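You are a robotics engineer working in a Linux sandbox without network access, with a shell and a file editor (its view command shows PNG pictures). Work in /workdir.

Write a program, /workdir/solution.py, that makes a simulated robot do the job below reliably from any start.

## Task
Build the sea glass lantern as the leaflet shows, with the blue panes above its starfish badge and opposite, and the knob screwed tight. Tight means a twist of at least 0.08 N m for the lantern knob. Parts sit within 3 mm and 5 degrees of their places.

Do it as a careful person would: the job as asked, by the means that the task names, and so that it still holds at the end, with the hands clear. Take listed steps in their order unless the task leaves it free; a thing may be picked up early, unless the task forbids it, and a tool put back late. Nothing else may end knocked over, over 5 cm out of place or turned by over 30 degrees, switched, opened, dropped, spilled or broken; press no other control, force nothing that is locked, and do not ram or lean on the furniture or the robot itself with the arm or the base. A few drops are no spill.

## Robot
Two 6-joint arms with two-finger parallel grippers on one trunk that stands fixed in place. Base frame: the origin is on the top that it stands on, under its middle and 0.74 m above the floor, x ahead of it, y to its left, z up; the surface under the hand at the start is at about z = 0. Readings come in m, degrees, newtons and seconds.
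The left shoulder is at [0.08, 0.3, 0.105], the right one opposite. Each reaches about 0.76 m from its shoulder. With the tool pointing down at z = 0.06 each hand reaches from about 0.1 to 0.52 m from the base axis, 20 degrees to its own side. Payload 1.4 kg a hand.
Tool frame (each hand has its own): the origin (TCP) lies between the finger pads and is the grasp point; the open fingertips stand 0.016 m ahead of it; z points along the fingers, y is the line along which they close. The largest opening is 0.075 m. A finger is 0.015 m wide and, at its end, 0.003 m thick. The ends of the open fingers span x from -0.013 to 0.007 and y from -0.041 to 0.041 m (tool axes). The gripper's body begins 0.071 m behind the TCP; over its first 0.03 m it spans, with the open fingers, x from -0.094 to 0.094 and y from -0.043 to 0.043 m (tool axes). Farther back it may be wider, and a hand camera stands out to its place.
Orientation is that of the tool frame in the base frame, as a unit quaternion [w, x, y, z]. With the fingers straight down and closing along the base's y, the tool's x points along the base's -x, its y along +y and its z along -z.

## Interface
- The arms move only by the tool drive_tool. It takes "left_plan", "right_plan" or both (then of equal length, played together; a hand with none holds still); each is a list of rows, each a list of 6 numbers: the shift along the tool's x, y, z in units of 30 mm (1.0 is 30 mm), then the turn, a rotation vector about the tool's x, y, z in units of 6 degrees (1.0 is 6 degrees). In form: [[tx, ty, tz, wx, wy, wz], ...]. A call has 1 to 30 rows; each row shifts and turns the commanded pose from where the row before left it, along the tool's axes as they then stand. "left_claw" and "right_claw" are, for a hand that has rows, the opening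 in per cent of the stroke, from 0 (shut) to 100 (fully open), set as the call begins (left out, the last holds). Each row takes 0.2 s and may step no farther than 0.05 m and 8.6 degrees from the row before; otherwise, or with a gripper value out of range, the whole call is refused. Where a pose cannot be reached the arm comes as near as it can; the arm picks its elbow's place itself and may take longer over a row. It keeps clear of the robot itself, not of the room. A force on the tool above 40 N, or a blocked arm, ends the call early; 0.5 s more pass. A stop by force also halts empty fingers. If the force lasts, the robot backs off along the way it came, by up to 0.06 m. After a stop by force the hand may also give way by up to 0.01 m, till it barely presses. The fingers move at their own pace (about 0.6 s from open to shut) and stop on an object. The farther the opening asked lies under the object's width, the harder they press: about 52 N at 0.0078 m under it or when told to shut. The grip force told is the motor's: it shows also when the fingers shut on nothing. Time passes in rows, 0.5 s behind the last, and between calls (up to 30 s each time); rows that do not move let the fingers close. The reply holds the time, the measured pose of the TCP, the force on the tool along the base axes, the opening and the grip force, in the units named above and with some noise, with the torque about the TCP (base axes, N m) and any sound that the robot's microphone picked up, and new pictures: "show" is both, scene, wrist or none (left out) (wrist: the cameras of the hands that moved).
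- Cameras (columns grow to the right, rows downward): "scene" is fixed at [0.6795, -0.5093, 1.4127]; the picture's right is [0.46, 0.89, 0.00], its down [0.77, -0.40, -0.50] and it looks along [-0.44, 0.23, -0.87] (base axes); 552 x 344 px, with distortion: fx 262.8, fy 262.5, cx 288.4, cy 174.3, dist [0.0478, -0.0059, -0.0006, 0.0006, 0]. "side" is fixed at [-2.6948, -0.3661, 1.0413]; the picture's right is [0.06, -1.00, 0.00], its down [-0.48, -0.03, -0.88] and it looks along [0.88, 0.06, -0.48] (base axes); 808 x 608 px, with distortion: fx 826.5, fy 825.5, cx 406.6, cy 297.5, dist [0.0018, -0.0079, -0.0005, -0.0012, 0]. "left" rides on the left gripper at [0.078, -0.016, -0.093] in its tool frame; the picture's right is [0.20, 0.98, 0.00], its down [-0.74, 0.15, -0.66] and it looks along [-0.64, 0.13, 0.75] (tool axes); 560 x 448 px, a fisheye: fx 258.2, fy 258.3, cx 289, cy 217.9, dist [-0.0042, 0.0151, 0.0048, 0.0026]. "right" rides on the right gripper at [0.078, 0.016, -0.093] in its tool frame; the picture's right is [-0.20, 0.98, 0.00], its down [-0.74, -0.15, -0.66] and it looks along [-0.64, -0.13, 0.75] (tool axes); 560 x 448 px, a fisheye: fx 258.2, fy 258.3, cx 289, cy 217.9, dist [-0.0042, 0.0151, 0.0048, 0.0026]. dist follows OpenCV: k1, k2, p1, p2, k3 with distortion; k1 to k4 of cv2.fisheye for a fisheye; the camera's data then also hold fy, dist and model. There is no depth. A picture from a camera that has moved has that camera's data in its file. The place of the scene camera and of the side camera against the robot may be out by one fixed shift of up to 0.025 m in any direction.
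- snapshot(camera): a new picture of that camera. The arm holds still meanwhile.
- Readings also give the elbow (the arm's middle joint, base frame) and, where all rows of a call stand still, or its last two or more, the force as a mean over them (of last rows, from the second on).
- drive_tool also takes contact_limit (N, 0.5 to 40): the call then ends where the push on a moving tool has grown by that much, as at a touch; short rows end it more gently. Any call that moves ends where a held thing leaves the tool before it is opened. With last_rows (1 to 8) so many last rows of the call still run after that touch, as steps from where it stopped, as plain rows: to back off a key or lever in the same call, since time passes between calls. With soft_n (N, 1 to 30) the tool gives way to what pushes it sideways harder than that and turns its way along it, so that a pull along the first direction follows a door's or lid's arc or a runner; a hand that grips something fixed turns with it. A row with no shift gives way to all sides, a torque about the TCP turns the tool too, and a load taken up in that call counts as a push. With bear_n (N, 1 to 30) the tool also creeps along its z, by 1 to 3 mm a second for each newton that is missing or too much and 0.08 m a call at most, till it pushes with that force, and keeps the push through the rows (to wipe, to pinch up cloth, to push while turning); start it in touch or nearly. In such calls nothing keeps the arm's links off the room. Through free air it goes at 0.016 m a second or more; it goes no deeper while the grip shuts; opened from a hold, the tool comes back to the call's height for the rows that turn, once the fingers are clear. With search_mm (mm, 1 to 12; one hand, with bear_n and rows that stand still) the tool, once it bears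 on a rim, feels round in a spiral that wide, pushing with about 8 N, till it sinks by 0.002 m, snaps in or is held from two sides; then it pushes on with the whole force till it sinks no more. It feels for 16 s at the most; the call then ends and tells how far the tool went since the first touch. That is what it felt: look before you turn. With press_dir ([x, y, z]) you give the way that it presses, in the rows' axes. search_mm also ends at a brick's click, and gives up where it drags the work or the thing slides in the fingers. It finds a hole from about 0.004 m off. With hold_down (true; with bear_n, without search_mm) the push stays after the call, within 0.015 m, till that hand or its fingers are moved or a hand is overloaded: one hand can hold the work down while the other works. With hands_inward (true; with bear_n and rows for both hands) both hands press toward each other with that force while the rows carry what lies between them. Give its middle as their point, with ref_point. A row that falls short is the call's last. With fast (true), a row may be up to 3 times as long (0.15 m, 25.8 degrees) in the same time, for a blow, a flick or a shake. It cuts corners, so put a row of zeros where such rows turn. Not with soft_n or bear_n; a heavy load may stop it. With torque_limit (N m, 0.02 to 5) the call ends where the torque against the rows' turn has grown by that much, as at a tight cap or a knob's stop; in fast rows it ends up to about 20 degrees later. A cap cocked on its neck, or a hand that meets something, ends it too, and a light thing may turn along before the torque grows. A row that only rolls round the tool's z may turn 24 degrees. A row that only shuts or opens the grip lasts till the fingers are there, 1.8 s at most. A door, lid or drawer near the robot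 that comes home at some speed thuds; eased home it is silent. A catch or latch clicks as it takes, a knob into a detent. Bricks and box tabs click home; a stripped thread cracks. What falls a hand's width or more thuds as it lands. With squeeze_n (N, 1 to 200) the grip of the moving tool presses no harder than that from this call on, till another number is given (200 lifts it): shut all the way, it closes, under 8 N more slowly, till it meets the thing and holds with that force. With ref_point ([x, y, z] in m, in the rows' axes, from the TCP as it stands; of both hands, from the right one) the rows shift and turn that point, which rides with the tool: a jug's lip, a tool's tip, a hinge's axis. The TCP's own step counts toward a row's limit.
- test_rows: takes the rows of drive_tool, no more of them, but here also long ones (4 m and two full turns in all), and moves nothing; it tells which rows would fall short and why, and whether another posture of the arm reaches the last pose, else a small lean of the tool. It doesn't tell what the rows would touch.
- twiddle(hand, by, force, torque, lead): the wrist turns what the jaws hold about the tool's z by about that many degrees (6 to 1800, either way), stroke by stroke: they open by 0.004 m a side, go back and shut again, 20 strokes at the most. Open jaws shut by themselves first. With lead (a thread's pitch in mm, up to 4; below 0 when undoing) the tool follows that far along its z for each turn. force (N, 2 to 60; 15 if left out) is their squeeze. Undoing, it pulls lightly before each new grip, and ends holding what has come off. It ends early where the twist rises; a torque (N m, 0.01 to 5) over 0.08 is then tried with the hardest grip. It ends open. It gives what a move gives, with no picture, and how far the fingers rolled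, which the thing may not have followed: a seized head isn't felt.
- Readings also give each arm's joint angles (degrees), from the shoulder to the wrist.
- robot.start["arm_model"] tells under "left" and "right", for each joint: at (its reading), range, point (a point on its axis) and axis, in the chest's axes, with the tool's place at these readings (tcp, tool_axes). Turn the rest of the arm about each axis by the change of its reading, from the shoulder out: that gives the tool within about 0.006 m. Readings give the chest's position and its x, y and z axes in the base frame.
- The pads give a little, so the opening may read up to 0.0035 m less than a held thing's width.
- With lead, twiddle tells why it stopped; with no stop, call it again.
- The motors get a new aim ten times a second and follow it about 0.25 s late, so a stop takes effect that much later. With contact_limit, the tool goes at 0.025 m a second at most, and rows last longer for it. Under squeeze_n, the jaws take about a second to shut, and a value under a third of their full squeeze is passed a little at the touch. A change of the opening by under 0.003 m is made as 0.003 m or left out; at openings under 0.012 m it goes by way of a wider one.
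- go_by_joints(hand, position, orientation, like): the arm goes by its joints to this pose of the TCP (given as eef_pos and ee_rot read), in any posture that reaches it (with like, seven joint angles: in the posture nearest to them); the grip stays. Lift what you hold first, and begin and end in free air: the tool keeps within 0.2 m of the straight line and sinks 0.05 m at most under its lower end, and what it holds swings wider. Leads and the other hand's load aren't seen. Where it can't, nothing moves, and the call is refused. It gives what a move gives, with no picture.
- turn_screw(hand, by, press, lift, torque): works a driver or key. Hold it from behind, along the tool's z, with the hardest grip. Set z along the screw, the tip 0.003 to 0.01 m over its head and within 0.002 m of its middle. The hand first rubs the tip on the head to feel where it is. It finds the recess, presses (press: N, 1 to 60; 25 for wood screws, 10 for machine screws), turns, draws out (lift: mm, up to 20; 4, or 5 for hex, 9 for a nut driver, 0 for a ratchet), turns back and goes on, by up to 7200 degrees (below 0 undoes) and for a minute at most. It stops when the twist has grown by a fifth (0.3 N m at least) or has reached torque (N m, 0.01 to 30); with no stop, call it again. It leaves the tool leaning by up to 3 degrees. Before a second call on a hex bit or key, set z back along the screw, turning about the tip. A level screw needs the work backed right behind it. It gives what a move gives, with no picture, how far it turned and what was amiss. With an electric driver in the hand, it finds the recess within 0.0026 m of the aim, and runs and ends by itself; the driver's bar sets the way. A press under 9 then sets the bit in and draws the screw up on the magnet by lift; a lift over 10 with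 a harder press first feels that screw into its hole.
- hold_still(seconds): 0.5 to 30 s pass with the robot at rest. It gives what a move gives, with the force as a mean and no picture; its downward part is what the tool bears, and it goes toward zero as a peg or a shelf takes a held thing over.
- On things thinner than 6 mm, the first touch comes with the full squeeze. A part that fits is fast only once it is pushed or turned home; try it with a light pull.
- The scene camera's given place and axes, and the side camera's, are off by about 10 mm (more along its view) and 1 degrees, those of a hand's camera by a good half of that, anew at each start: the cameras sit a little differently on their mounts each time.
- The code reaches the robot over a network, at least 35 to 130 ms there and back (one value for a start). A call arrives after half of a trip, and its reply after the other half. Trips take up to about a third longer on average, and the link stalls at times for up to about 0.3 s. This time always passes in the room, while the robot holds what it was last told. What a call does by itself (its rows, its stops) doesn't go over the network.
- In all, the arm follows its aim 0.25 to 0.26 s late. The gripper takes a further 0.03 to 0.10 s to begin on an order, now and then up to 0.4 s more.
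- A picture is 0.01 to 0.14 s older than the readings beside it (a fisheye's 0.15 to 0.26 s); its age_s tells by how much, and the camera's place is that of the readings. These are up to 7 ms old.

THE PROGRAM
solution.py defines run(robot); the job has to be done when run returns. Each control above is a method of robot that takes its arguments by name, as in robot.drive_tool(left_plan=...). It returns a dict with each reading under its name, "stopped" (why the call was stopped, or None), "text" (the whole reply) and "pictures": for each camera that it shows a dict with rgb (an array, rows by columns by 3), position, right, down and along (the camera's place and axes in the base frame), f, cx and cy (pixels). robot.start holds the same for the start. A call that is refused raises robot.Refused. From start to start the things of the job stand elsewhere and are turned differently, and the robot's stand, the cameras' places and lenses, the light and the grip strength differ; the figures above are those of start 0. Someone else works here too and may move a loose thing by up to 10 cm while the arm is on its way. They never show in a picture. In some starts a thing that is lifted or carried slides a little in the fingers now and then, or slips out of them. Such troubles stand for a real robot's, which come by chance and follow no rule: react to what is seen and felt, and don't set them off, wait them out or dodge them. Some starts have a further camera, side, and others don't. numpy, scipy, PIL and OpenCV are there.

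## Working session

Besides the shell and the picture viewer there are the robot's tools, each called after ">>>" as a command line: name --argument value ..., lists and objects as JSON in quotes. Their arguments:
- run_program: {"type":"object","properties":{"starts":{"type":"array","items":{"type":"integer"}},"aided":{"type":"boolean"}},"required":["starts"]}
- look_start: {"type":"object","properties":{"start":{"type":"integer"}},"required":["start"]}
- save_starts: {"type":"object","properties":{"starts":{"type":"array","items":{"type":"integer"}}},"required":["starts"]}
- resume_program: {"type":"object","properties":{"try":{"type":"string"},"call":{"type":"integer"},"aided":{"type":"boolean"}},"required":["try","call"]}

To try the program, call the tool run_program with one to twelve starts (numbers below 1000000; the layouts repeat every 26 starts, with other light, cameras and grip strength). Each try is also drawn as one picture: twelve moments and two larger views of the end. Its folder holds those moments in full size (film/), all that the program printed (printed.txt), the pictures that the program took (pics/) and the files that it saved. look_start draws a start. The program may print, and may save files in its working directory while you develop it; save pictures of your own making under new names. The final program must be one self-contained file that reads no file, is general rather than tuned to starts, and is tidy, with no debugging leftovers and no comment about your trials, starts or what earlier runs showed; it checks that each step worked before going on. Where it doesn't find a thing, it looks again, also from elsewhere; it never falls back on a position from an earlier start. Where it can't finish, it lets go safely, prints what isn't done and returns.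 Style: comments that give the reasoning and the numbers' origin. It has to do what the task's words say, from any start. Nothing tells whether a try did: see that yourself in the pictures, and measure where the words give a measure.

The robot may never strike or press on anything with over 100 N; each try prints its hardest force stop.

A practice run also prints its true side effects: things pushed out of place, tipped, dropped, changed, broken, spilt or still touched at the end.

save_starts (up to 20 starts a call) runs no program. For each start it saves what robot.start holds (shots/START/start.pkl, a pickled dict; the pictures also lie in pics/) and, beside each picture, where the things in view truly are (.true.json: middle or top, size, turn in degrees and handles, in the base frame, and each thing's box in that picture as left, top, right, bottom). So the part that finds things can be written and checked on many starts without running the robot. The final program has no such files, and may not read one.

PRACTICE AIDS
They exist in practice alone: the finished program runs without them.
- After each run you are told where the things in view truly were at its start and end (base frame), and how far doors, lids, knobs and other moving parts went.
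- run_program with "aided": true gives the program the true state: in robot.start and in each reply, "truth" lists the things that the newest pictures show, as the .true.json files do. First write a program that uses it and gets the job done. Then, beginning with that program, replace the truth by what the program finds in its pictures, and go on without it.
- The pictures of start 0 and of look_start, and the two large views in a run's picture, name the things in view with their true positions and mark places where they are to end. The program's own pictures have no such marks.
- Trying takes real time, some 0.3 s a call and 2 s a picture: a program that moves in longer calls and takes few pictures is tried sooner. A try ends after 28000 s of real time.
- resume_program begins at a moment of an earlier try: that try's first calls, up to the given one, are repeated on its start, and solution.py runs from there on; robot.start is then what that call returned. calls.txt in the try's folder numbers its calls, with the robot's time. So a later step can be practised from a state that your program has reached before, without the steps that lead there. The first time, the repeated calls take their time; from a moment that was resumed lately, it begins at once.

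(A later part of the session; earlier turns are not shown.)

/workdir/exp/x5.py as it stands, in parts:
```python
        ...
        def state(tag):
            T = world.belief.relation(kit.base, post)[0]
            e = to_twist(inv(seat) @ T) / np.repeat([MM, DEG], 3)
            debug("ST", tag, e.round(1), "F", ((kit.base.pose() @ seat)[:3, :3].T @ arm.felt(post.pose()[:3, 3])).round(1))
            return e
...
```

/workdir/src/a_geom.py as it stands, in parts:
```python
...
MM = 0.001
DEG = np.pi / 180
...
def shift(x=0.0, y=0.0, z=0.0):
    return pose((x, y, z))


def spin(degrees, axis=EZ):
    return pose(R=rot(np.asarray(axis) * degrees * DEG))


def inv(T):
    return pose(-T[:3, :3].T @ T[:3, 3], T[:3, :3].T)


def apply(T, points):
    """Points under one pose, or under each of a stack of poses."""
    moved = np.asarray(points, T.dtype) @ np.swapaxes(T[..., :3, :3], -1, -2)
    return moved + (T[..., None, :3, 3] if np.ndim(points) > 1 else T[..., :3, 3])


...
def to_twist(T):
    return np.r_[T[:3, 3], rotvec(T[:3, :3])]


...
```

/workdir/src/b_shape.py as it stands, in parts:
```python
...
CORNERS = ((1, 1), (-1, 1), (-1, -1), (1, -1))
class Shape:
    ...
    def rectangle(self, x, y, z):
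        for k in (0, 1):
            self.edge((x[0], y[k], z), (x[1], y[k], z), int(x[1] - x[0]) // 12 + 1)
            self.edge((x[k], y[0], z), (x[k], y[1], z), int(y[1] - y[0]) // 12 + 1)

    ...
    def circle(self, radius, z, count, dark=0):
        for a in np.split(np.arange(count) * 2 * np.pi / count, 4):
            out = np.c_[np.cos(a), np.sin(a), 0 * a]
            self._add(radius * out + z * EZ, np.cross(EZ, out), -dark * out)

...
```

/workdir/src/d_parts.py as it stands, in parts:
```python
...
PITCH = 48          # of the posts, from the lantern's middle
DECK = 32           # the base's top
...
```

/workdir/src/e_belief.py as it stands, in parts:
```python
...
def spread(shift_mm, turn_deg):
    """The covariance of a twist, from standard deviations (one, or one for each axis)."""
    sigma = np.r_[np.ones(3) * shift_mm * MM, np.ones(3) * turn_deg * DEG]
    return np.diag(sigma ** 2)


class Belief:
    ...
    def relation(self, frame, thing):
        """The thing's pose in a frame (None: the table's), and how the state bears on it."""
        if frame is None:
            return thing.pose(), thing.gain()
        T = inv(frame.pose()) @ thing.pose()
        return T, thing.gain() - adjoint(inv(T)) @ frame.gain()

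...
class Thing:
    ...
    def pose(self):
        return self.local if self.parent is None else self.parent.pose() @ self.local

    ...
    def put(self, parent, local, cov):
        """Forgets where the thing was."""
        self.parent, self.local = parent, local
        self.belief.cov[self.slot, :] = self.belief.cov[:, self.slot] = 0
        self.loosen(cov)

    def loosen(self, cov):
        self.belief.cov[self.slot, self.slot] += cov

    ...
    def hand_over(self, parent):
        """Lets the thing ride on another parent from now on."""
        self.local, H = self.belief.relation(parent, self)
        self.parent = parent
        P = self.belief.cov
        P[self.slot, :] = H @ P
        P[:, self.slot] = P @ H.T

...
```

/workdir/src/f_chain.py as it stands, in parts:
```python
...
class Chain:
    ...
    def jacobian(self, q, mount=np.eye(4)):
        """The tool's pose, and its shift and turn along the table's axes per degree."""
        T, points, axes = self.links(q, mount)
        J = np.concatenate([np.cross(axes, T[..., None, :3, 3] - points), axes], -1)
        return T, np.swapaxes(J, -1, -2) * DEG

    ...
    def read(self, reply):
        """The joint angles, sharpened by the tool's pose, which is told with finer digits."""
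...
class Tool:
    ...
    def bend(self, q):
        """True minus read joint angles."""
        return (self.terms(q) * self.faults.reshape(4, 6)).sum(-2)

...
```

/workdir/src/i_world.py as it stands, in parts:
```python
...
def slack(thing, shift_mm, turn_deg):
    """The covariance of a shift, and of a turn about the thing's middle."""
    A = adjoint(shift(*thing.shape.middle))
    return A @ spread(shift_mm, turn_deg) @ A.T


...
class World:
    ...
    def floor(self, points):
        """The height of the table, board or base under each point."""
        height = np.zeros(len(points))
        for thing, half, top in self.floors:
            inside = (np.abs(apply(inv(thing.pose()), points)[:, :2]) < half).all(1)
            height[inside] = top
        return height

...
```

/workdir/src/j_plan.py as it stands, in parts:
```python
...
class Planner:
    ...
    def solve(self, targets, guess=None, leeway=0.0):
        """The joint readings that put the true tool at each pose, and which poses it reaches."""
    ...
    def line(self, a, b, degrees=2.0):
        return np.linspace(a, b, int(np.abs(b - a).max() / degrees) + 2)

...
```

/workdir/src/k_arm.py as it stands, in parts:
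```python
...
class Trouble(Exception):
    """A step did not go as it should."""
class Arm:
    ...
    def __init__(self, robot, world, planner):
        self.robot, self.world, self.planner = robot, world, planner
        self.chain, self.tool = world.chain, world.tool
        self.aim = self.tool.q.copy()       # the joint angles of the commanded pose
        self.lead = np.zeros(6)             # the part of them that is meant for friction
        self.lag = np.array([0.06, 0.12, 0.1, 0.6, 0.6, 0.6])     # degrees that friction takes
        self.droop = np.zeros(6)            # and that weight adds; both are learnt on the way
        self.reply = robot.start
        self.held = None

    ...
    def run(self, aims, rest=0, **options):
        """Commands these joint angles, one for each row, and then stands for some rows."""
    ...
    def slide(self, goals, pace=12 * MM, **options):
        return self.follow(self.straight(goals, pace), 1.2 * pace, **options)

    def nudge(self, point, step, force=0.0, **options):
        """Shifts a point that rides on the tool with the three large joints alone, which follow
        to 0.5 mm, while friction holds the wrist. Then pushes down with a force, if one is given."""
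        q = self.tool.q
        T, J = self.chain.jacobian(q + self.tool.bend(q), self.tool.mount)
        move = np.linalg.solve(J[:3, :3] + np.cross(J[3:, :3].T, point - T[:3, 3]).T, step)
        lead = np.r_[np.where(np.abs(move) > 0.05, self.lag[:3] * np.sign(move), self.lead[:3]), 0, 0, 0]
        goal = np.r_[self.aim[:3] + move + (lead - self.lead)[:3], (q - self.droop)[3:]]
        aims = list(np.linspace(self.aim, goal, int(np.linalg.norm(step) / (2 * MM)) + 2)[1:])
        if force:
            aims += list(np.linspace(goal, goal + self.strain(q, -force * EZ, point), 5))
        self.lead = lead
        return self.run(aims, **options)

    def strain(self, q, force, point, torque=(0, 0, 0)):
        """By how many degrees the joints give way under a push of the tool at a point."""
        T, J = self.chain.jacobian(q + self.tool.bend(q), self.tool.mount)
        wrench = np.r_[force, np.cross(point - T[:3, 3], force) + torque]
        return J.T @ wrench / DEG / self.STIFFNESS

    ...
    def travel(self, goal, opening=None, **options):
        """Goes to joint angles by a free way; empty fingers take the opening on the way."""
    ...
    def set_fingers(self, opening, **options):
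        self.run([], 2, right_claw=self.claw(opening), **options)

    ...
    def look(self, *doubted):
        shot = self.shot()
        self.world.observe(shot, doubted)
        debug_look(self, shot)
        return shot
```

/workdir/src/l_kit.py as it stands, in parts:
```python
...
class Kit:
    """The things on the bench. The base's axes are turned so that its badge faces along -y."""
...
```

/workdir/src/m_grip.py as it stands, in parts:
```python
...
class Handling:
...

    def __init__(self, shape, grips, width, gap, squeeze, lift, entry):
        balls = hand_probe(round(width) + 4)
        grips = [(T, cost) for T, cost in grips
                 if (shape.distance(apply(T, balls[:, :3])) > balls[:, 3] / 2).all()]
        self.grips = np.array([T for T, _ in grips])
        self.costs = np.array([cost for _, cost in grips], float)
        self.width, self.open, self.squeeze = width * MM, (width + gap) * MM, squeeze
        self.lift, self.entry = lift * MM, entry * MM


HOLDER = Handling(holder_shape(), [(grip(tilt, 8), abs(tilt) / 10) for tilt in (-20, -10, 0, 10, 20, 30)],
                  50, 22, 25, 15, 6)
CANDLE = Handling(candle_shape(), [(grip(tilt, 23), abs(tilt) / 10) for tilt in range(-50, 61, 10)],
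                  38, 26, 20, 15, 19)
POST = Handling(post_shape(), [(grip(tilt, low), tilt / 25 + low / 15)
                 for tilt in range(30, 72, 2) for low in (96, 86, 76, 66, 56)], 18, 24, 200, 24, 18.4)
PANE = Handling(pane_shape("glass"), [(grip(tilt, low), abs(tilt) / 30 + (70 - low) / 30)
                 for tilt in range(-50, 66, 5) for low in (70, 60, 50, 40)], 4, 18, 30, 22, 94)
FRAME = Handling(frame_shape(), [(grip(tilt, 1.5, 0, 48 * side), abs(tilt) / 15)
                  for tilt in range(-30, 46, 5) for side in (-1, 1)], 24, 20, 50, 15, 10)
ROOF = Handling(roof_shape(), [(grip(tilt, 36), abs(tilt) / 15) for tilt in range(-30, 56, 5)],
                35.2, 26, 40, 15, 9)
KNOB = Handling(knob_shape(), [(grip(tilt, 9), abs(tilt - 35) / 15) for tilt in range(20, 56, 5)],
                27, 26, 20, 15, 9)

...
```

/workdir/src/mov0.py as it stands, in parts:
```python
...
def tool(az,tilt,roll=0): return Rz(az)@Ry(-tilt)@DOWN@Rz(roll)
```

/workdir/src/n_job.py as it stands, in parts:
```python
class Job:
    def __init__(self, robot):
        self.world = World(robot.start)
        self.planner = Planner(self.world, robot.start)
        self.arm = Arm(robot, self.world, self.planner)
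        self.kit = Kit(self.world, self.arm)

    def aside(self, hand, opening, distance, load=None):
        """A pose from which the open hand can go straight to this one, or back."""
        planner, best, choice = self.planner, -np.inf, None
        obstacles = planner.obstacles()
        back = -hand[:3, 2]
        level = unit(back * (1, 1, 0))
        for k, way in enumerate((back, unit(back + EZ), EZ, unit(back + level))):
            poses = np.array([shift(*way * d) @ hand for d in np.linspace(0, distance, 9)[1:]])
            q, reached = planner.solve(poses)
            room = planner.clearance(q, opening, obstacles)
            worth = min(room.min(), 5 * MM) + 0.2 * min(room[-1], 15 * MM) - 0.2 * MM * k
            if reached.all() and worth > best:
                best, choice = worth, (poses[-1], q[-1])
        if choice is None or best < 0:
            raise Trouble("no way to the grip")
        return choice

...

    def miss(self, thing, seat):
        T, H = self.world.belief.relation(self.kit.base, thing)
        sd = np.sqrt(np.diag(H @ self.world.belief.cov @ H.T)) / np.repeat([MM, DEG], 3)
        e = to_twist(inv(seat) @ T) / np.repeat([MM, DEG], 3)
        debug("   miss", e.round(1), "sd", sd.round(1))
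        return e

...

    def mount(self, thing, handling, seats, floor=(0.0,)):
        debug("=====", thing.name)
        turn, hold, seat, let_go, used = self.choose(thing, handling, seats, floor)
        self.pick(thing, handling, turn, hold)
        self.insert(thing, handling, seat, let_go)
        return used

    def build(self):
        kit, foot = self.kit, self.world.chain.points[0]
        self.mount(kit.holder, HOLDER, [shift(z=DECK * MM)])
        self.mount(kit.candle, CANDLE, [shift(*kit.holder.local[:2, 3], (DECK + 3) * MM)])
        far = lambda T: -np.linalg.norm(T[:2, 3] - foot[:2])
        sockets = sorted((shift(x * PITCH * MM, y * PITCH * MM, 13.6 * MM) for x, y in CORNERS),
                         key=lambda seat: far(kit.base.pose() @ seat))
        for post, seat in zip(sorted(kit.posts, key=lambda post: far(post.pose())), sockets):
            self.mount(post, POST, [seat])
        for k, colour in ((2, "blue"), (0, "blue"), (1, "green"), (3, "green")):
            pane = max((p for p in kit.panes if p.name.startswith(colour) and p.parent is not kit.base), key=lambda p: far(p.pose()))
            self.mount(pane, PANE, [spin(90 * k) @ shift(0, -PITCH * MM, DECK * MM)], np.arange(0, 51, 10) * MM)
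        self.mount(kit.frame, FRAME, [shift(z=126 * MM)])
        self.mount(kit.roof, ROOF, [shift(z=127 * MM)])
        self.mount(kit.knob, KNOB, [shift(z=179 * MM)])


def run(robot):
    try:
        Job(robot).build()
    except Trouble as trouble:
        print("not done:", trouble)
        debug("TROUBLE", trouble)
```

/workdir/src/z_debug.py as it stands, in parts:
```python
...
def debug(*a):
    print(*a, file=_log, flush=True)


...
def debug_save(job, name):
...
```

```bash
cd /workdir; cat > plot.py <<'E'
import numpy as np, cv2
def panel(series, xl, yl, size=(400,300), title=""):
    im=np.full((size[1],size[0],3),255,np.uint8)
    X=lambda x:((np.asarray(x)-xl[0])/(xl[1]-xl[0])*size[0]).astype(int)
    Y=lambda y:(size[1]-(np.asarray(y)-yl[0])/(yl[1]-yl[0])*size[1]).astype(int)
    for lim,f,v in ((xl,X,1),(yl,Y,0)):
        st=10**np.floor(np.log10((lim[1]-lim[0])/3)); st*= (1 if (lim[1]-lim[0])/st<12 else 2 if (lim[1]-lim[0])/st<24 else 5)
        for t in np.arange(np.ceil(lim[0]/st),lim[1]/st)*st:
            p=int(f(t)); c=(120,120,120) if abs(t)<1e-9 else (225,225,225)
            cv2.line(im,(p,0) if v else (0,p),(p,size[1]) if v else (size[0],p),c,1)
            cv2.putText(im,"%g"%round(t,6),(p+2,size[1]-4) if v else (2,p-2),0,0.35,(0,0,0))
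    cols=[(200,0,0),(0,0,220),(0,150,0),(0,150,200),(150,0,150),(0,0,0),(150,150,0)]
    for k,(x,y,*line) in enumerate(series):
        P=np.c_[X(x),Y(y)]
        if line: cv2.polylines(im,[P.astype(np.int32)],False,cols[k%7],1,cv2.LINE_AA)
        for p in P: cv2.circle(im,tuple(map(int,p)),2,cols[k%7],-1)
    cv2.putText(im,title,(40,14),0,0.5,(0,0,0)); cv2.rectangle(im,(0,0),(size[0]-1,size[1]-1),(0,0,0))
    return im
def save(path,panels,cols):
    while len(panels)%cols: panels.append(panels[0]*0+255)
    cv2.imwrite(path,np.vstack([np.hstack(panels[i:i+cols]) for i in range(0,len(panels),cols)]))
E
cat > t9.py <<'E'
from plot import *
d=np.loadtxt("runs/013_start1/state.txt")
q=d[:,2:8]; a=d[:,8:14]; P=[]
for j in range(6):
    e0=(a[1:,j]-q[:-1,j]); e1=(a[1:,j]-q[1:,j]); s=1 if j<3 else 3
    n=np.arange(len(e0))
    P.append(panel([(e0[m],e1[m]) for m in (n<90,(n>=90)&(n<171),(n>=171)&(n<258),n>=258)],(-s,s),(-s/2,s/2),title="J%d"%(j+1)))
save("v/a.png",P,3)
E
python t9.py
```

```text
(no output)
```

View /workdir/v/a.png

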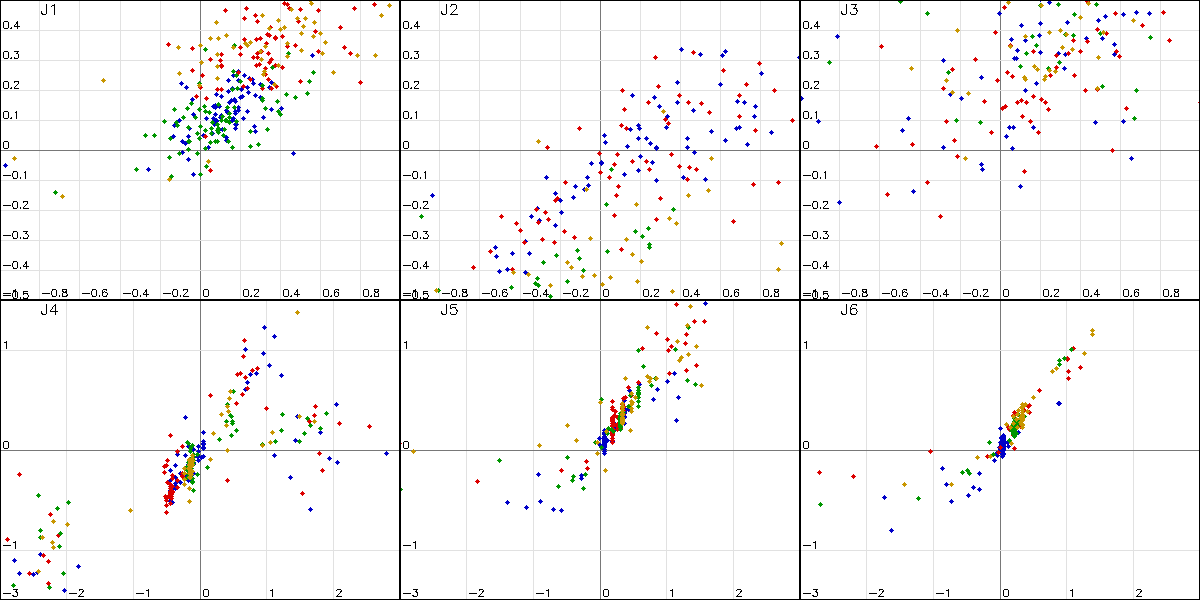

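```bash
cd /workdir; cat > t9.py <<'E'
from plot import *
np.set_printoptions(precision=3,suppress=True)
d=np.loadtxt("runs/013_start1/state.txt")
tags={}
n=None
for l in open("runs/013_start1/log.txt"):
    if l.startswith("  #"): n=int(l.split()[0][1:])
    if l.startswith("ST"): tags[n]=l.split()[1]
q=d[:,2:8]; a=d[:,8:14]; P=[]
idx=[i for i in range(2,len(d)) if tags.get(int(d[i,0]))=="fine" and tags.get(int(d[i-1,0]))=="fine"]
idx=np.array(idx); print(len(idx))
for j in range(3):
    da=a[idx,j]-a[idx-1,j]; dq=q[idx,j]-q[idx-1,j]; pa=a[idx-1,j]-a[idx-2,j]
    for name,A in (("lin",np.c_[da]),("lin+prev",np.c_[da,pa]),("sign",np.c_[da,np.sign(da),np.sign(pa)]),("all",np.c_[da,pa,np.sign(da),np.sign(pa),da*0+1])):
        c=np.linalg.lstsq(A,dq,rcond=None)[0]; print(j,name,c,(dq-A@c).std().round(3))
    rev=np.sign(da)!=np.sign(pa)
    P.append(panel([(da[rev],dq[rev]),(da[~rev],dq[~rev])],(-.8,.8),(-.8,.8),(400,400),title="J%d"%(j+1)))
for j in range(3,6): print(j,(q[idx,j]-q[idx-1,j]).std())
save("v/a.png",P,3)
E
python t9.py
```

```text
94
0 lin [0.88] 0.088
0 lin+prev [0.995 0.194] 0.083
0 sign [0.839 0.019 0.015] 0.086
0 all [ 0.907  0.244  0.015 -0.016  0.001] 0.082
1 lin [0.496] 0.147
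1 lin+prev [0.525 0.206] 0.108
1 sign [0.543 0.021 0.099] 0.112
1 all [0.58  0.118 0.007 0.046 0.041] 0.104
2 lin [0.802] 0.163
2 lin+prev [0.903 0.267] 0.149
2 sign [ 0.937 -0.013  0.082] 0.154
2 all [ 0.923  0.225 -0.01   0.005 -0.05 ] 0.148
3 0.04316758719195029
4 0.045721692640458646
5 0.038591054220138005
```

View /workdir/v/a.png

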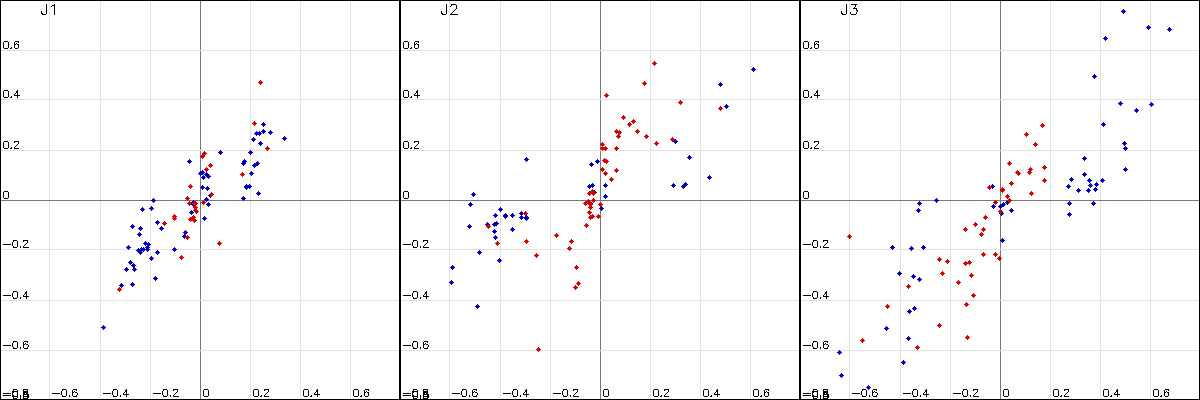

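```bash
cd /workdir
python - <<'E'
import re
p='src/k_arm.py'; s=open(p).read()
s=s.replace("self.lag = np.array([0.06, 0.12, 0.1, 0.6, 0.6, 0.6])","self.lag = np.array([0.03, 0.12, 0.09, 0.6, 0.6, 0.6])")
a=s.index("    def nudge("); b=s.index("    def strain(")
s=s[:a]+'''    def nudge(self, point, step, rest=3, **options):
        """Shifts a point that rides on the tool with the three large joints alone, which follow
        to 0.5 mm, while friction holds the wrist."""
        q = self.tool.q
        T, J = self.chain.jacobian(q + self.tool.bend(q), self.tool.mount)
        move = np.linalg.solve(J[:3, :3] + np.cross(J[3:, :3].T, point - T[:3, 3]).T, step)
        lead = np.r_[np.where(np.abs(move) > 0.05, self.lag[:3] * np.sign(move), self.lead[:3]), 0, 0, 0]
        goal = np.r_[self.aim[:3] + move + (lead - self.lead)[:3], (q - self.droop)[3:]]
        self.lead = lead
        count = int(np.linalg.norm(step) / (2 * MM)) + 1
        return self.run(np.linspace(self.aim, goal, count + 1)[1:], rest, **options)

'''+s[b:]
open(p,'w').write(s)

p='src/n_job.py'; s=open(p).read()
a=s.index("    def miss("); b=s.index("    def mount(")
s=s[:a]+'''    def miss(self, thing, seat, tag=""):
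        T, H = self.world.belief.relation(self.kit.base, thing)
        e = to_twist(inv(seat) @ T)
        debug("ST", tag, (e / np.repeat([MM, DEG], 3)).round(1), "sd", (np.sqrt(np.diag(H @ self.world.belief.cov @ H.T)) / np.repeat([MM, DEG], 3))[:3].round(1))
        return e

    def hand_for(self, thing, seat, up):
        return self.kit.base.pose() @ shift(z=up) @ seat @ inv(self.world.hand.local @ thing.local)

    def nudge_to(self, thing, seat, spot):
        foot = thing.pose()[:3, 3]
        self.arm.nudge(foot, apply(self.kit.base.pose() @ seat, spot) - foot)
        return self.miss(thing, seat, "nudge %.0f" % (spot[2] / MM))[:3] - spot

    def enter(self, thing, handling, seat, offset):
        """Tries to lower the held thing a little into its seat; tells whether it went in."""
        arm, entry = self.arm, handling.entry
        arm.slide(self.hand_for(thing, seat @ shift(*offset), entry + 5 * MM), 4 * MM,
                  rest=3, show="wrist", touching=True)
        arm.look(thing)
        self.miss(thing, seat, "hover")
        for _ in range(4):
            miss = self.nudge_to(thing, seat, np.r_[offset, entry + 2 * MM])
            if np.abs(miss[:2]).max() < handling.play and miss[2] < 1.2 * MM:
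                break
        self.nudge_to(thing, seat, np.r_[offset, entry - 2 * MM])
        depth = min(6 * MM, entry + 1 * MM)
        return self.nudge_to(thing, seat, np.r_[offset, entry - depth])[2] < 3 * MM

    def insert(self, thing, handling, seat, let_go):
        arm, world = self.arm, self.world
        for up in (20, 14, 10, 6):
            q, reached = self.planner.solve(self.hand_for(thing, seat, handling.entry + up * MM)[None])
            if reached[0]:
                break
        arm.travel(q[0], rest=3, show="wrist")
        arm.look(thing)
        self.miss(thing, seat, "arrive")
        for offset in ((0, 0), (0, 0), (1, 0), (-1, 0), (0, 1), (0, -1), (1, 1), (-1, -1), (1, -1), (-1, 1)):
            debug("TRIAL", offset)
            if self.enter(thing, handling, seat, 2.5 * handling.play * np.array(offset)):
                break
        else:
            raise Trouble("it does not go in")
        arm.slide(self.hand_for(thing, seat, let_go - 1 * MM), 4 * MM, rest=3, show="wrist", touching=True)
        self.miss(thing, seat, "down")
        arm.look(thing)
        self.miss(thing, seat, "seen")
        if thing is self.kit.knob:
            return
        arm.set_fingers(handling.open)
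        thing.hand_over(self.kit.base)
        arm.held = None
        if let_go:
            thing.put(self.kit.base, seat, spread(1, 1))
        thing.loosen(slack(thing, 1, 1))
        arm.slide(self.aside(world.tool.pose(), handling.open, 45 * MM, True)[0], rest=3, show="wrist")
        arm.look()
        self.miss(thing, seat, "left")

'''+s[b:]
s=s.replace("def aside(self, hand, opening, distance, load=None):","def aside(self, hand, opening, distance, anyway=False):")
s=s.replace("if choice is None or best < 0:","debug('aside', best)\n        if choice is None or (best < 0 and not anyway):")
s=s.replace("""        self.insert(thing, handling, seat, let_go)
        return used""","""        self.insert(thing, handling, seat, let_go)
        self.done += 1
        debug_save(self, str(self.done))
        return used""")
s=s.replace("        self.kit = Kit(self.world, self.arm)\n","        self.kit = Kit(self.world, self.arm)\n        self.done = 0\n")
a=s.index("    def build(self):"); b=s.index("def run(robot)")
s=s[:a]+'''    def build(self):
        kit, foot = self.kit, self.world.chain.points[0]
        far = lambda T: -np.linalg.norm(T[:2, 3] - foot[:2])
        if self.done < 1:
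            self.mount(kit.holder, HOLDER, [shift(z=DECK * MM)])
        if self.done < 2:
            self.mount(kit.candle, CANDLE, [shift(*kit.holder.local[:2, 3], (DECK + 3) * MM)])
        sockets = sorted((shift(x * PITCH * MM, y * PITCH * MM, 13.6 * MM) for x, y in CORNERS),
                         key=lambda seat: far(kit.base.pose() @ seat))
        while self.done < 6:
            post = min((p for p in kit.posts if p.parent is not kit.base), key=lambda p: far(p.pose()))
            self.mount(post, POST, [sockets[self.done - 2]])
        while self.done < 10:
            k, colour = ((2, "blue"), (0, "blue"), (1, "green"), (3, "green"))[self.done - 6]
            pane = max((p for p in kit.panes if p.name.startswith(colour) and p.parent is not kit.base), key=lambda p: far(p.pose()))
            self.mount(pane, PANE, [spin(90 * k) @ shift(0, -PITCH * MM, DECK * MM)], np.arange(0, 51, 10) * MM)
        if self.done < 11:
            self.mount(kit.frame, FRAME, [shift(z=126 * MM)])
        if self.done < 12:
            self.mount(kit.roof, ROOF, [shift(z=127 * MM)])
        self.mount(kit.knob, KNOB, [shift(z=179 * MM)])


'''+s[b:]
open(p,'w').write(s)

p='src/m_grip.py'; s=open(p).read()
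s=s.replace("def __init__(self, shape, grips, width, gap, squeeze, lift, entry):","def __init__(self, shape, grips, width, gap, squeeze, lift, entry, play):")
s=s.replace("self.lift, self.entry = lift * MM, entry * MM","self.lift, self.entry, self.play = lift * MM, entry * MM, play * MM")
s=s.replace("50, 22, 25, 15, 6)","50, 22, 25, 15, 6, 0.6)").replace("38, 26, 20, 15, 19)","38, 26, 20, 15, 19, 0.7)").replace("18, 24, 200, 24, 18.4)","18, 24, 200, 24, 18.4, 0.5)")
s=s.replace("4, 18, 30, 22, 94)","4, 18, 30, 22, 94, 0.7)").replace("24, 20, 50, 15, 10)","24, 20, 50, 15, 10, 0.7)").replace("35.2, 26, 40, 15, 9)","35.2, 26, 40, 15, 9, 0.7)").replace("27, 26, 20, 15, 9)","27, 26, 20, 15, 9, 0.5)")
open(p,'w').write(s)
E
python build.py; cat build.py
```

```text
1964 lines
"""build.py [final|extra.py ...]: joins src/[a-y]_*.py into solution.py"""
import glob,sys,re
text=''.join(open(f).read() for f in sorted(glob.glob('/workdir/src/[a-y]_*.py')))
if sys.argv[1:]==['final']:
    text=''.join(l for l in text.splitlines(True) if not re.match(r'\s*debug(_\w+)?\(',l))
else:
    text+=open('/workdir/src/z_debug.py').read()+''.join('\n\n'+open(f).read() for f in sys.argv[1:])
compile(text,'solution.py','exec')
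open('/workdir/solution.py','w').write(text)
print(len(text.splitlines()),'lines')
```

>>> run_program --starts '[1,2]'

```text
start 1: the program ran to its end; ended at 634 s after 272 calls; force stops 0; side effects: lantern knob is still touched; picture: runs/014_start1/film.png
truly, at the start (base frame, m): lantern post middle [0.587, -0.454, 0.069], turned -45.0 degrees; lantern post middle [0.626, -0.414, 0.069], turned -45.0 degrees; lantern post middle [0.666, -0.375, 0.069], turned -45.0 degrees; lantern post middle [0.706, -0.335, 0.069], turned -45.0 degrees; blue mosaic pane middle [0.255, 0.122, 0.055], turned -44.0 degrees; green mosaic pane middle [0.138, 0.001, 0.055], turned -44.0 degrees; green mosaic pane middle [0.216, 0.081, 0.055], turned -44.0 degrees; blue mosaic pane middle [0.177, 0.041, 0.055], turned -44.0 degrees; brass candle holder middle [0.213, -0.059, 0.019], turned -44.0 degrees; battery candle middle [0.265, -0.11, 0.037], turned -44.0 degrees; lantern top frame middle [0.322, 0.002, 0.013], turned -44.0 degrees; lantern roof middle [0.576, -0.265, 0.039], turned -45.0 degrees; lantern knob middle [0.5, -0.325, 0.024], turned -1.0 degrees; lantern base middle [0.398, -0.175, 0.019], turned -45.0 degrees; lantern post board middle [0.578, -0.327, 0.012], turned -45.0 degrees; lantern pane board middle [0.249, 0.01, 0.011], turned -44.0 degrees
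truly, at the end (base frame, m): lantern post middle [0.331, -0.174, 0.075], turned 45.0 degrees; lantern post middle [0.398, -0.243, 0.075], turned 45.0 degrees; lantern post middle [0.399, -0.106, 0.075], turned 45.0 degrees; lantern post middle [0.466, -0.174, 0.075], turned 45.0 degrees; blue mosaic pane middle [0.365, -0.209, 0.079], turned 135.0 degrees; green mosaic pane middle [0.432, -0.208, 0.079], turned -135.0 degrees; green mosaic pane middle [0.365, -0.14, 0.079], turned -135.0 degrees; blue mosaic pane middle [0.513, -0.108, 0.002], turned 45.0 degrees; battery candle middle [0.397, -0.175, 0.065], turned -19.0 degrees; lantern top frame middle [0.399, -0.174, 0.132], turned 135.0 degrees; lantern roof middle [0.398, -0.174, 0.159], turned -45.0 degrees; lantern knob middle [0.398, -0.174, 0.203], turned 12.0 degrees; lantern base middle [0.398, -0.175, 0.019], turned -45.0 degrees; lantern leaflet middle [0.556, 0.06, 0.133], turned -45.0 degrees; lantern pane board middle [0.25, 0.01, 0.011], turned -44.0 degrees; lantern post board middle [0.58, -0.326, 0.012], turned -45.0 degrees
not done: it does not go in

start 2: the program ran to its end; ended at 651 s after 267 calls; force stops 0; side effects: lantern knob is still touched; picture: runs/014_start2/film.png
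truly, at the start (base frame, m): lantern post middle [0.587, -0.454, 0.069], turned -45.0 degrees; lantern post middle [0.626, -0.414, 0.069], turned -45.0 degrees; lantern post middle [0.666, -0.375, 0.069], turned -45.0 degrees; lantern post middle [0.706, -0.335, 0.069], turned -45.0 degrees; blue mosaic pane middle [0.253, 0.117, 0.055], turned -45.0 degrees; green mosaic pane middle [0.134, -0.001, 0.055], turned -45.0 degrees; green mosaic pane middle [0.214, 0.078, 0.055], turned -45.0 degrees; blue mosaic pane middle [0.174, 0.038, 0.055], turned -45.0 degrees; battery candle middle [0.229, -0.136, 0.037], turned 149.0 degrees; lantern top frame middle [0.319, -0.004, 0.013], turned -45.0 degrees; lantern roof middle [0.576, -0.265, 0.039], turned -45.0 degrees; lantern knob middle [0.449, -0.337, 0.024], turned -103.0 degrees; lantern base middle [0.398, -0.175, 0.019], turned -45.0 degrees; lantern post board middle [0.578, -0.327, 0.012], turned -45.0 degrees; lantern pane board middle [0.246, 0.006, 0.011], turned -45.0 degrees; lantern leaflet middle [0.636, -0.037, 0.133], turned -48.0 degrees
truly, at the end (base frame, m): lantern post middle [0.331, -0.174, 0.075], turned 45.0 degrees; lantern post middle [0.399, -0.242, 0.075], turned 45.0 degrees; lantern post middle [0.399, -0.106, 0.075], turned 45.0 degrees; lantern post middle [0.467, -0.174, 0.075], turned 45.0 degrees; blue mosaic pane middle [0.366, -0.208, 0.079], turned 135.0 degrees; green mosaic pane middle [0.433, -0.208, 0.08], turned -135.0 degrees; green mosaic pane middle [0.365, -0.14, 0.079], turned -135.0 degrees; blue mosaic pane middle [0.532, -0.146, 0.02], turned -103.0 degrees; battery candle middle [0.398, -0.176, 0.065], turned -160.0 degrees; lantern top frame middle [0.401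, -0.173, 0.132], turned -45.0 degrees; lantern roof middle [0.401, -0.173, 0.16], turned -45.0 degrees; lantern knob middle [0.401, -0.173, 0.203], turned -81.0 degrees; lantern base middle [0.398, -0.175, 0.019], turned -45.0 degrees; lantern pane board middle [0.247, 0.006, 0.011], turned -45.0 degrees; lantern leaflet middle [0.638, -0.036, 0.133], turned -48.0 degrees; lantern post board middle [0.579, -0.327, 0.012], turned -45.0 degrees
not done: it does not go in
```

```bash
cd /workdir; awk '/===== blue/{f=1} f' runs/014_start1/log.txt | cut -c1-170 | head -60
```

```text
===== blue pane
choose blue pane cost 8.7 tilt 60 let go 0.02 pickable 92
aside 0.006837134
  #113 t271 rows 26 right_c=29.3 F [-4. -2. -1.] w 22.3/0 dq [-0.2 -0.3  0.2 -0.1  1.   0.1] 
   L51  board 0.57(1.2) pane 0.48 pane 1.00(3.2) pane 0.77(1.0) pane 0.96(2.1)
aside 0.0066539906
  #114 t273 rows 7  F [ 3.  2. -0.] w 22.3/0 dq [-0.2  0.3 -0.4  1.2 -0.4 -0.3] 
   L52  frame 1.00(1.4) board 0.50 pane 0.40 pane 0.97(2.4) pane 0.67 pane 0.97
  #115 t275 rows 4  F [3. 1. 1.] w 22.3/0 dq [-0.3  0.2 -0.5  1.2  1.  -1.3] 
grip miss [ 1.12  0.15 -1.33  0.03  0.45 -0.14]
  #116 t277 rows 6 right_c=0 squeeze=30 F [3. 1. 1.] w 3.4/33 dq [-0.4  0.2 -0.3  1.1  0.6 -1.2] 
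  #117 t279 rows 7  F [ 0.  1. -3.] w 3.4/32 dq [-0.2  0.3  0.1  0.1  0.4 -0.7] 
   L53  board 0.38 pane 0.42 pane 0.95(1.0) pane 0.74(1.5) pane 0.83
in hand [ 3.04 -0.75  1.02 -0.15 -1.33  0.43] opening 0.0034
  #118 t287 rows 30  F [-2. -2. -5.] w 3.4/33 dq [-0.  -0.3  0.5 -0.9 -1.1 -1.6] 
  #119 t290 rows 14  F [-3. -3. -3.] w 3.4/33 dq [-0.1 -0.3  0.5 -1.  -1.  -0.9] 
   L54  leafl 0.94 roof 0.80(1.6) pane 0.91 board 0.83 post 0.98 post 0.95 post 0.93 post 0.97 candl 0.90 knob 0.90
ST arrive [ -4.2   1.8 106.    0.5   0.6   0.1] sd [0.7 0.2 0.4]
TRIAL (0, 0)
  #120 t292 rows 6  F [0. 2. 6.] w 3.4/33 dq [-0.1 -0.6  0.3 -0.9  0.4 -0.4] 
   L55  leafl 0.93 roof 0.76(1.2) pane 0.86 board 0.85 post 0.96 post 0.95 post 0.53 post 0.87 candl 0.91 knob 0.87
ST hover [  3.4   3.5 104.5   1.3  -0.6   0.2] sd [0.6 0.2 0.4]
  #121 t295 rows 8  F [-0. -1.  6.] w 3.4/33 dq [-0.3 -0.7  0.2 -0.9  1.5 -0.5] 
ST nudge 96 [  6.2   4.6 100.3   0.7  -2.1   0.4] sd [0.7 0.4 0.5]
  #122 t297 rows 8  F [2. 3. 7.] w 3.4/33 dq [-0.3 -0.4  0.  -0.8  1.7 -0.5] 
ST nudge 96 [  6.4   3.9 100.3   0.5  -3.8   1. ] sd [0.7 0.6 0.6]
  #123 t299 rows 8  F [2. 3. 8.] w 3.4/32 dq [-0.4 -0.4 -0.1 -1.   1.6 -0.5] 
ST nudge 96 [  6.5   4.8 101.3   0.6  -5.4   1.6] sd [0.8 0.6 0.7]
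  #124 t301 rows 8  F [ 1. -1.  5.] w 3.4/33 dq [-0.4 -0.1 -0.7 -0.4  2.1 -0.5] 
ST nudge 96 [  6.4   3.9 102.2  -0.   -7.5   2.4] sd [0.9 0.7 0.7]
  #125 t304 rows 10  F [ 1. -1.  7.] w 3.4/32 dq [-0.4 -0.4 -0.3 -1.3  3.2 -0.7] 
ST nudge 92 [ 10.1   2.9 100.1  -1.3 -10.7   3. ] sd [0.9 0.8 0.8]
  #126 t307 rows 12  F [ 1. -3.  7.] w 3.4/32 dq [-0.5 -0.8 -0.  -1.6  3.7 -0.8] 
ST nudge 88 [ 11.6   3.5 100.6  -2.3 -14.5   4.2] sd [1.  0.8 0.8]
TRIAL (0, 0)
  #127 t311 rows 16  F [-1. -1. -2.] w 3.4/32 dq [-0.2 -0.5  0.7 -1.3  0.3 -1. ] 
   L56  leafl 0.94 roof 0.86 pane 0.73(4.6) board 0.79 post 0.96 post 0.90 post 0.97 post 0.91 candl 0.94 knob 0.68
ST hover [ 2.8  3.2 99.   2.3 -2.5 -6.1] sd [4.  0.4 2.9]
  #128 t312 rows 6  F [3. 4. 2.] w 3.4/33 dq [-0.3 -0.   0.2 -0.3 -0.1 -0.5] 
ST nudge 96 [ 0.5  3.6 96.   2.1 -2.5 -5.7] sd [4.  0.5 2.9]
  #129 t314 rows 5  F [3. 4. 1.] w 3.4/32 dq [-0.3  0.1  0.  -0.1 -0.  -0.3] 
ST nudge 96 [ 0.7  1.7 95.8  2.1 -2.5 -5.8] sd [4.  0.6 2.9]
  #130 t316 rows 4  F [3. 4. 1.] w 3.4/32 dq [-0.3  0.5 -0.3  0.2 -0.  -0.3] 
ST nudge 96 [ 0.3  1.7 95.6  2.1 -2.5 -5.7] sd [4.  0.6 2.9]
  #131 t317 rows 4  F [3. 4. 1.] w 3.4/33 dq [-0.4  0.6 -0.5  0.2 -0.  -0.4] 
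ST nudge 96 [ 0.1  0.6 96.1  2.2 -2.5 -5.7] sd [4.  0.6 2.9]
  #132 t319 rows 6  F [-2. -3. -2.] w 3.4/32 dq [-0.3 -0.  -0.1 -0.2 -0.  -0.4] 
ST nudge 92 [-0.2  0.3 92.7  1.8 -2.5 -5.7] sd [4.  0.6 2.9]
  #133 t320 rows 6  F [-1. -3. -1.] w 3.4/32 dq [-0.3 -0.2 -0.1  0.2 -0.  -0.3] 
ST nudge 88 [-0.3  0.2 89.   1.3 -2.5 -5.6] sd [4.  0.6 2.9]
  #134 t325 rows 21  F [ 1. -1. 15.] w 3.4/30 dq [-0.4 -0.7 -0.7 -1.9  8.7 -0.4] 
ST down [29.1  5.3 46.9  2.7 -8.  -2.3] sd [4.1 1.1 3. ]
   L57  base 0.44 leafl 0.64(1.1) roof 0.36(3.5) pane 0.96(3.1) board 0.37(1.1) post 0.72(1.9) post 0.67(3.1) post 0.44 post 0.72(2.4) holde 0.43 candl 0.62
ST seen [35.2  2.6 48.1  3.5 -8.5 -3.7] sd [6.1 0.6 4.2]
  #135 t327 rows 2 right_c=29.3 F [-0. -1.  3.] w 22.5/0 dq [-0.4 -0.3  0.  -1.1  0.5 -0.4] 
aside 0.0058691218
  #136 t329 rows 7  F [-2. -4. -1.] w 22.5/0 dq [-0.4 -0.3  0.3 -1.  -0.9 -1.2] 
   L58  base 0.94(1.2) leafl 0.95 roof 0.80 board 0.90 post 0.96 post 0.88 post 0.54 post 0.50 holde 0.99 candl 0.90 knob 0.90
ST left [-0. -0.  0.  0. -0. -0.] sd [1.6 1.6 1.4]
CHECKPOINT 7 call 136
```

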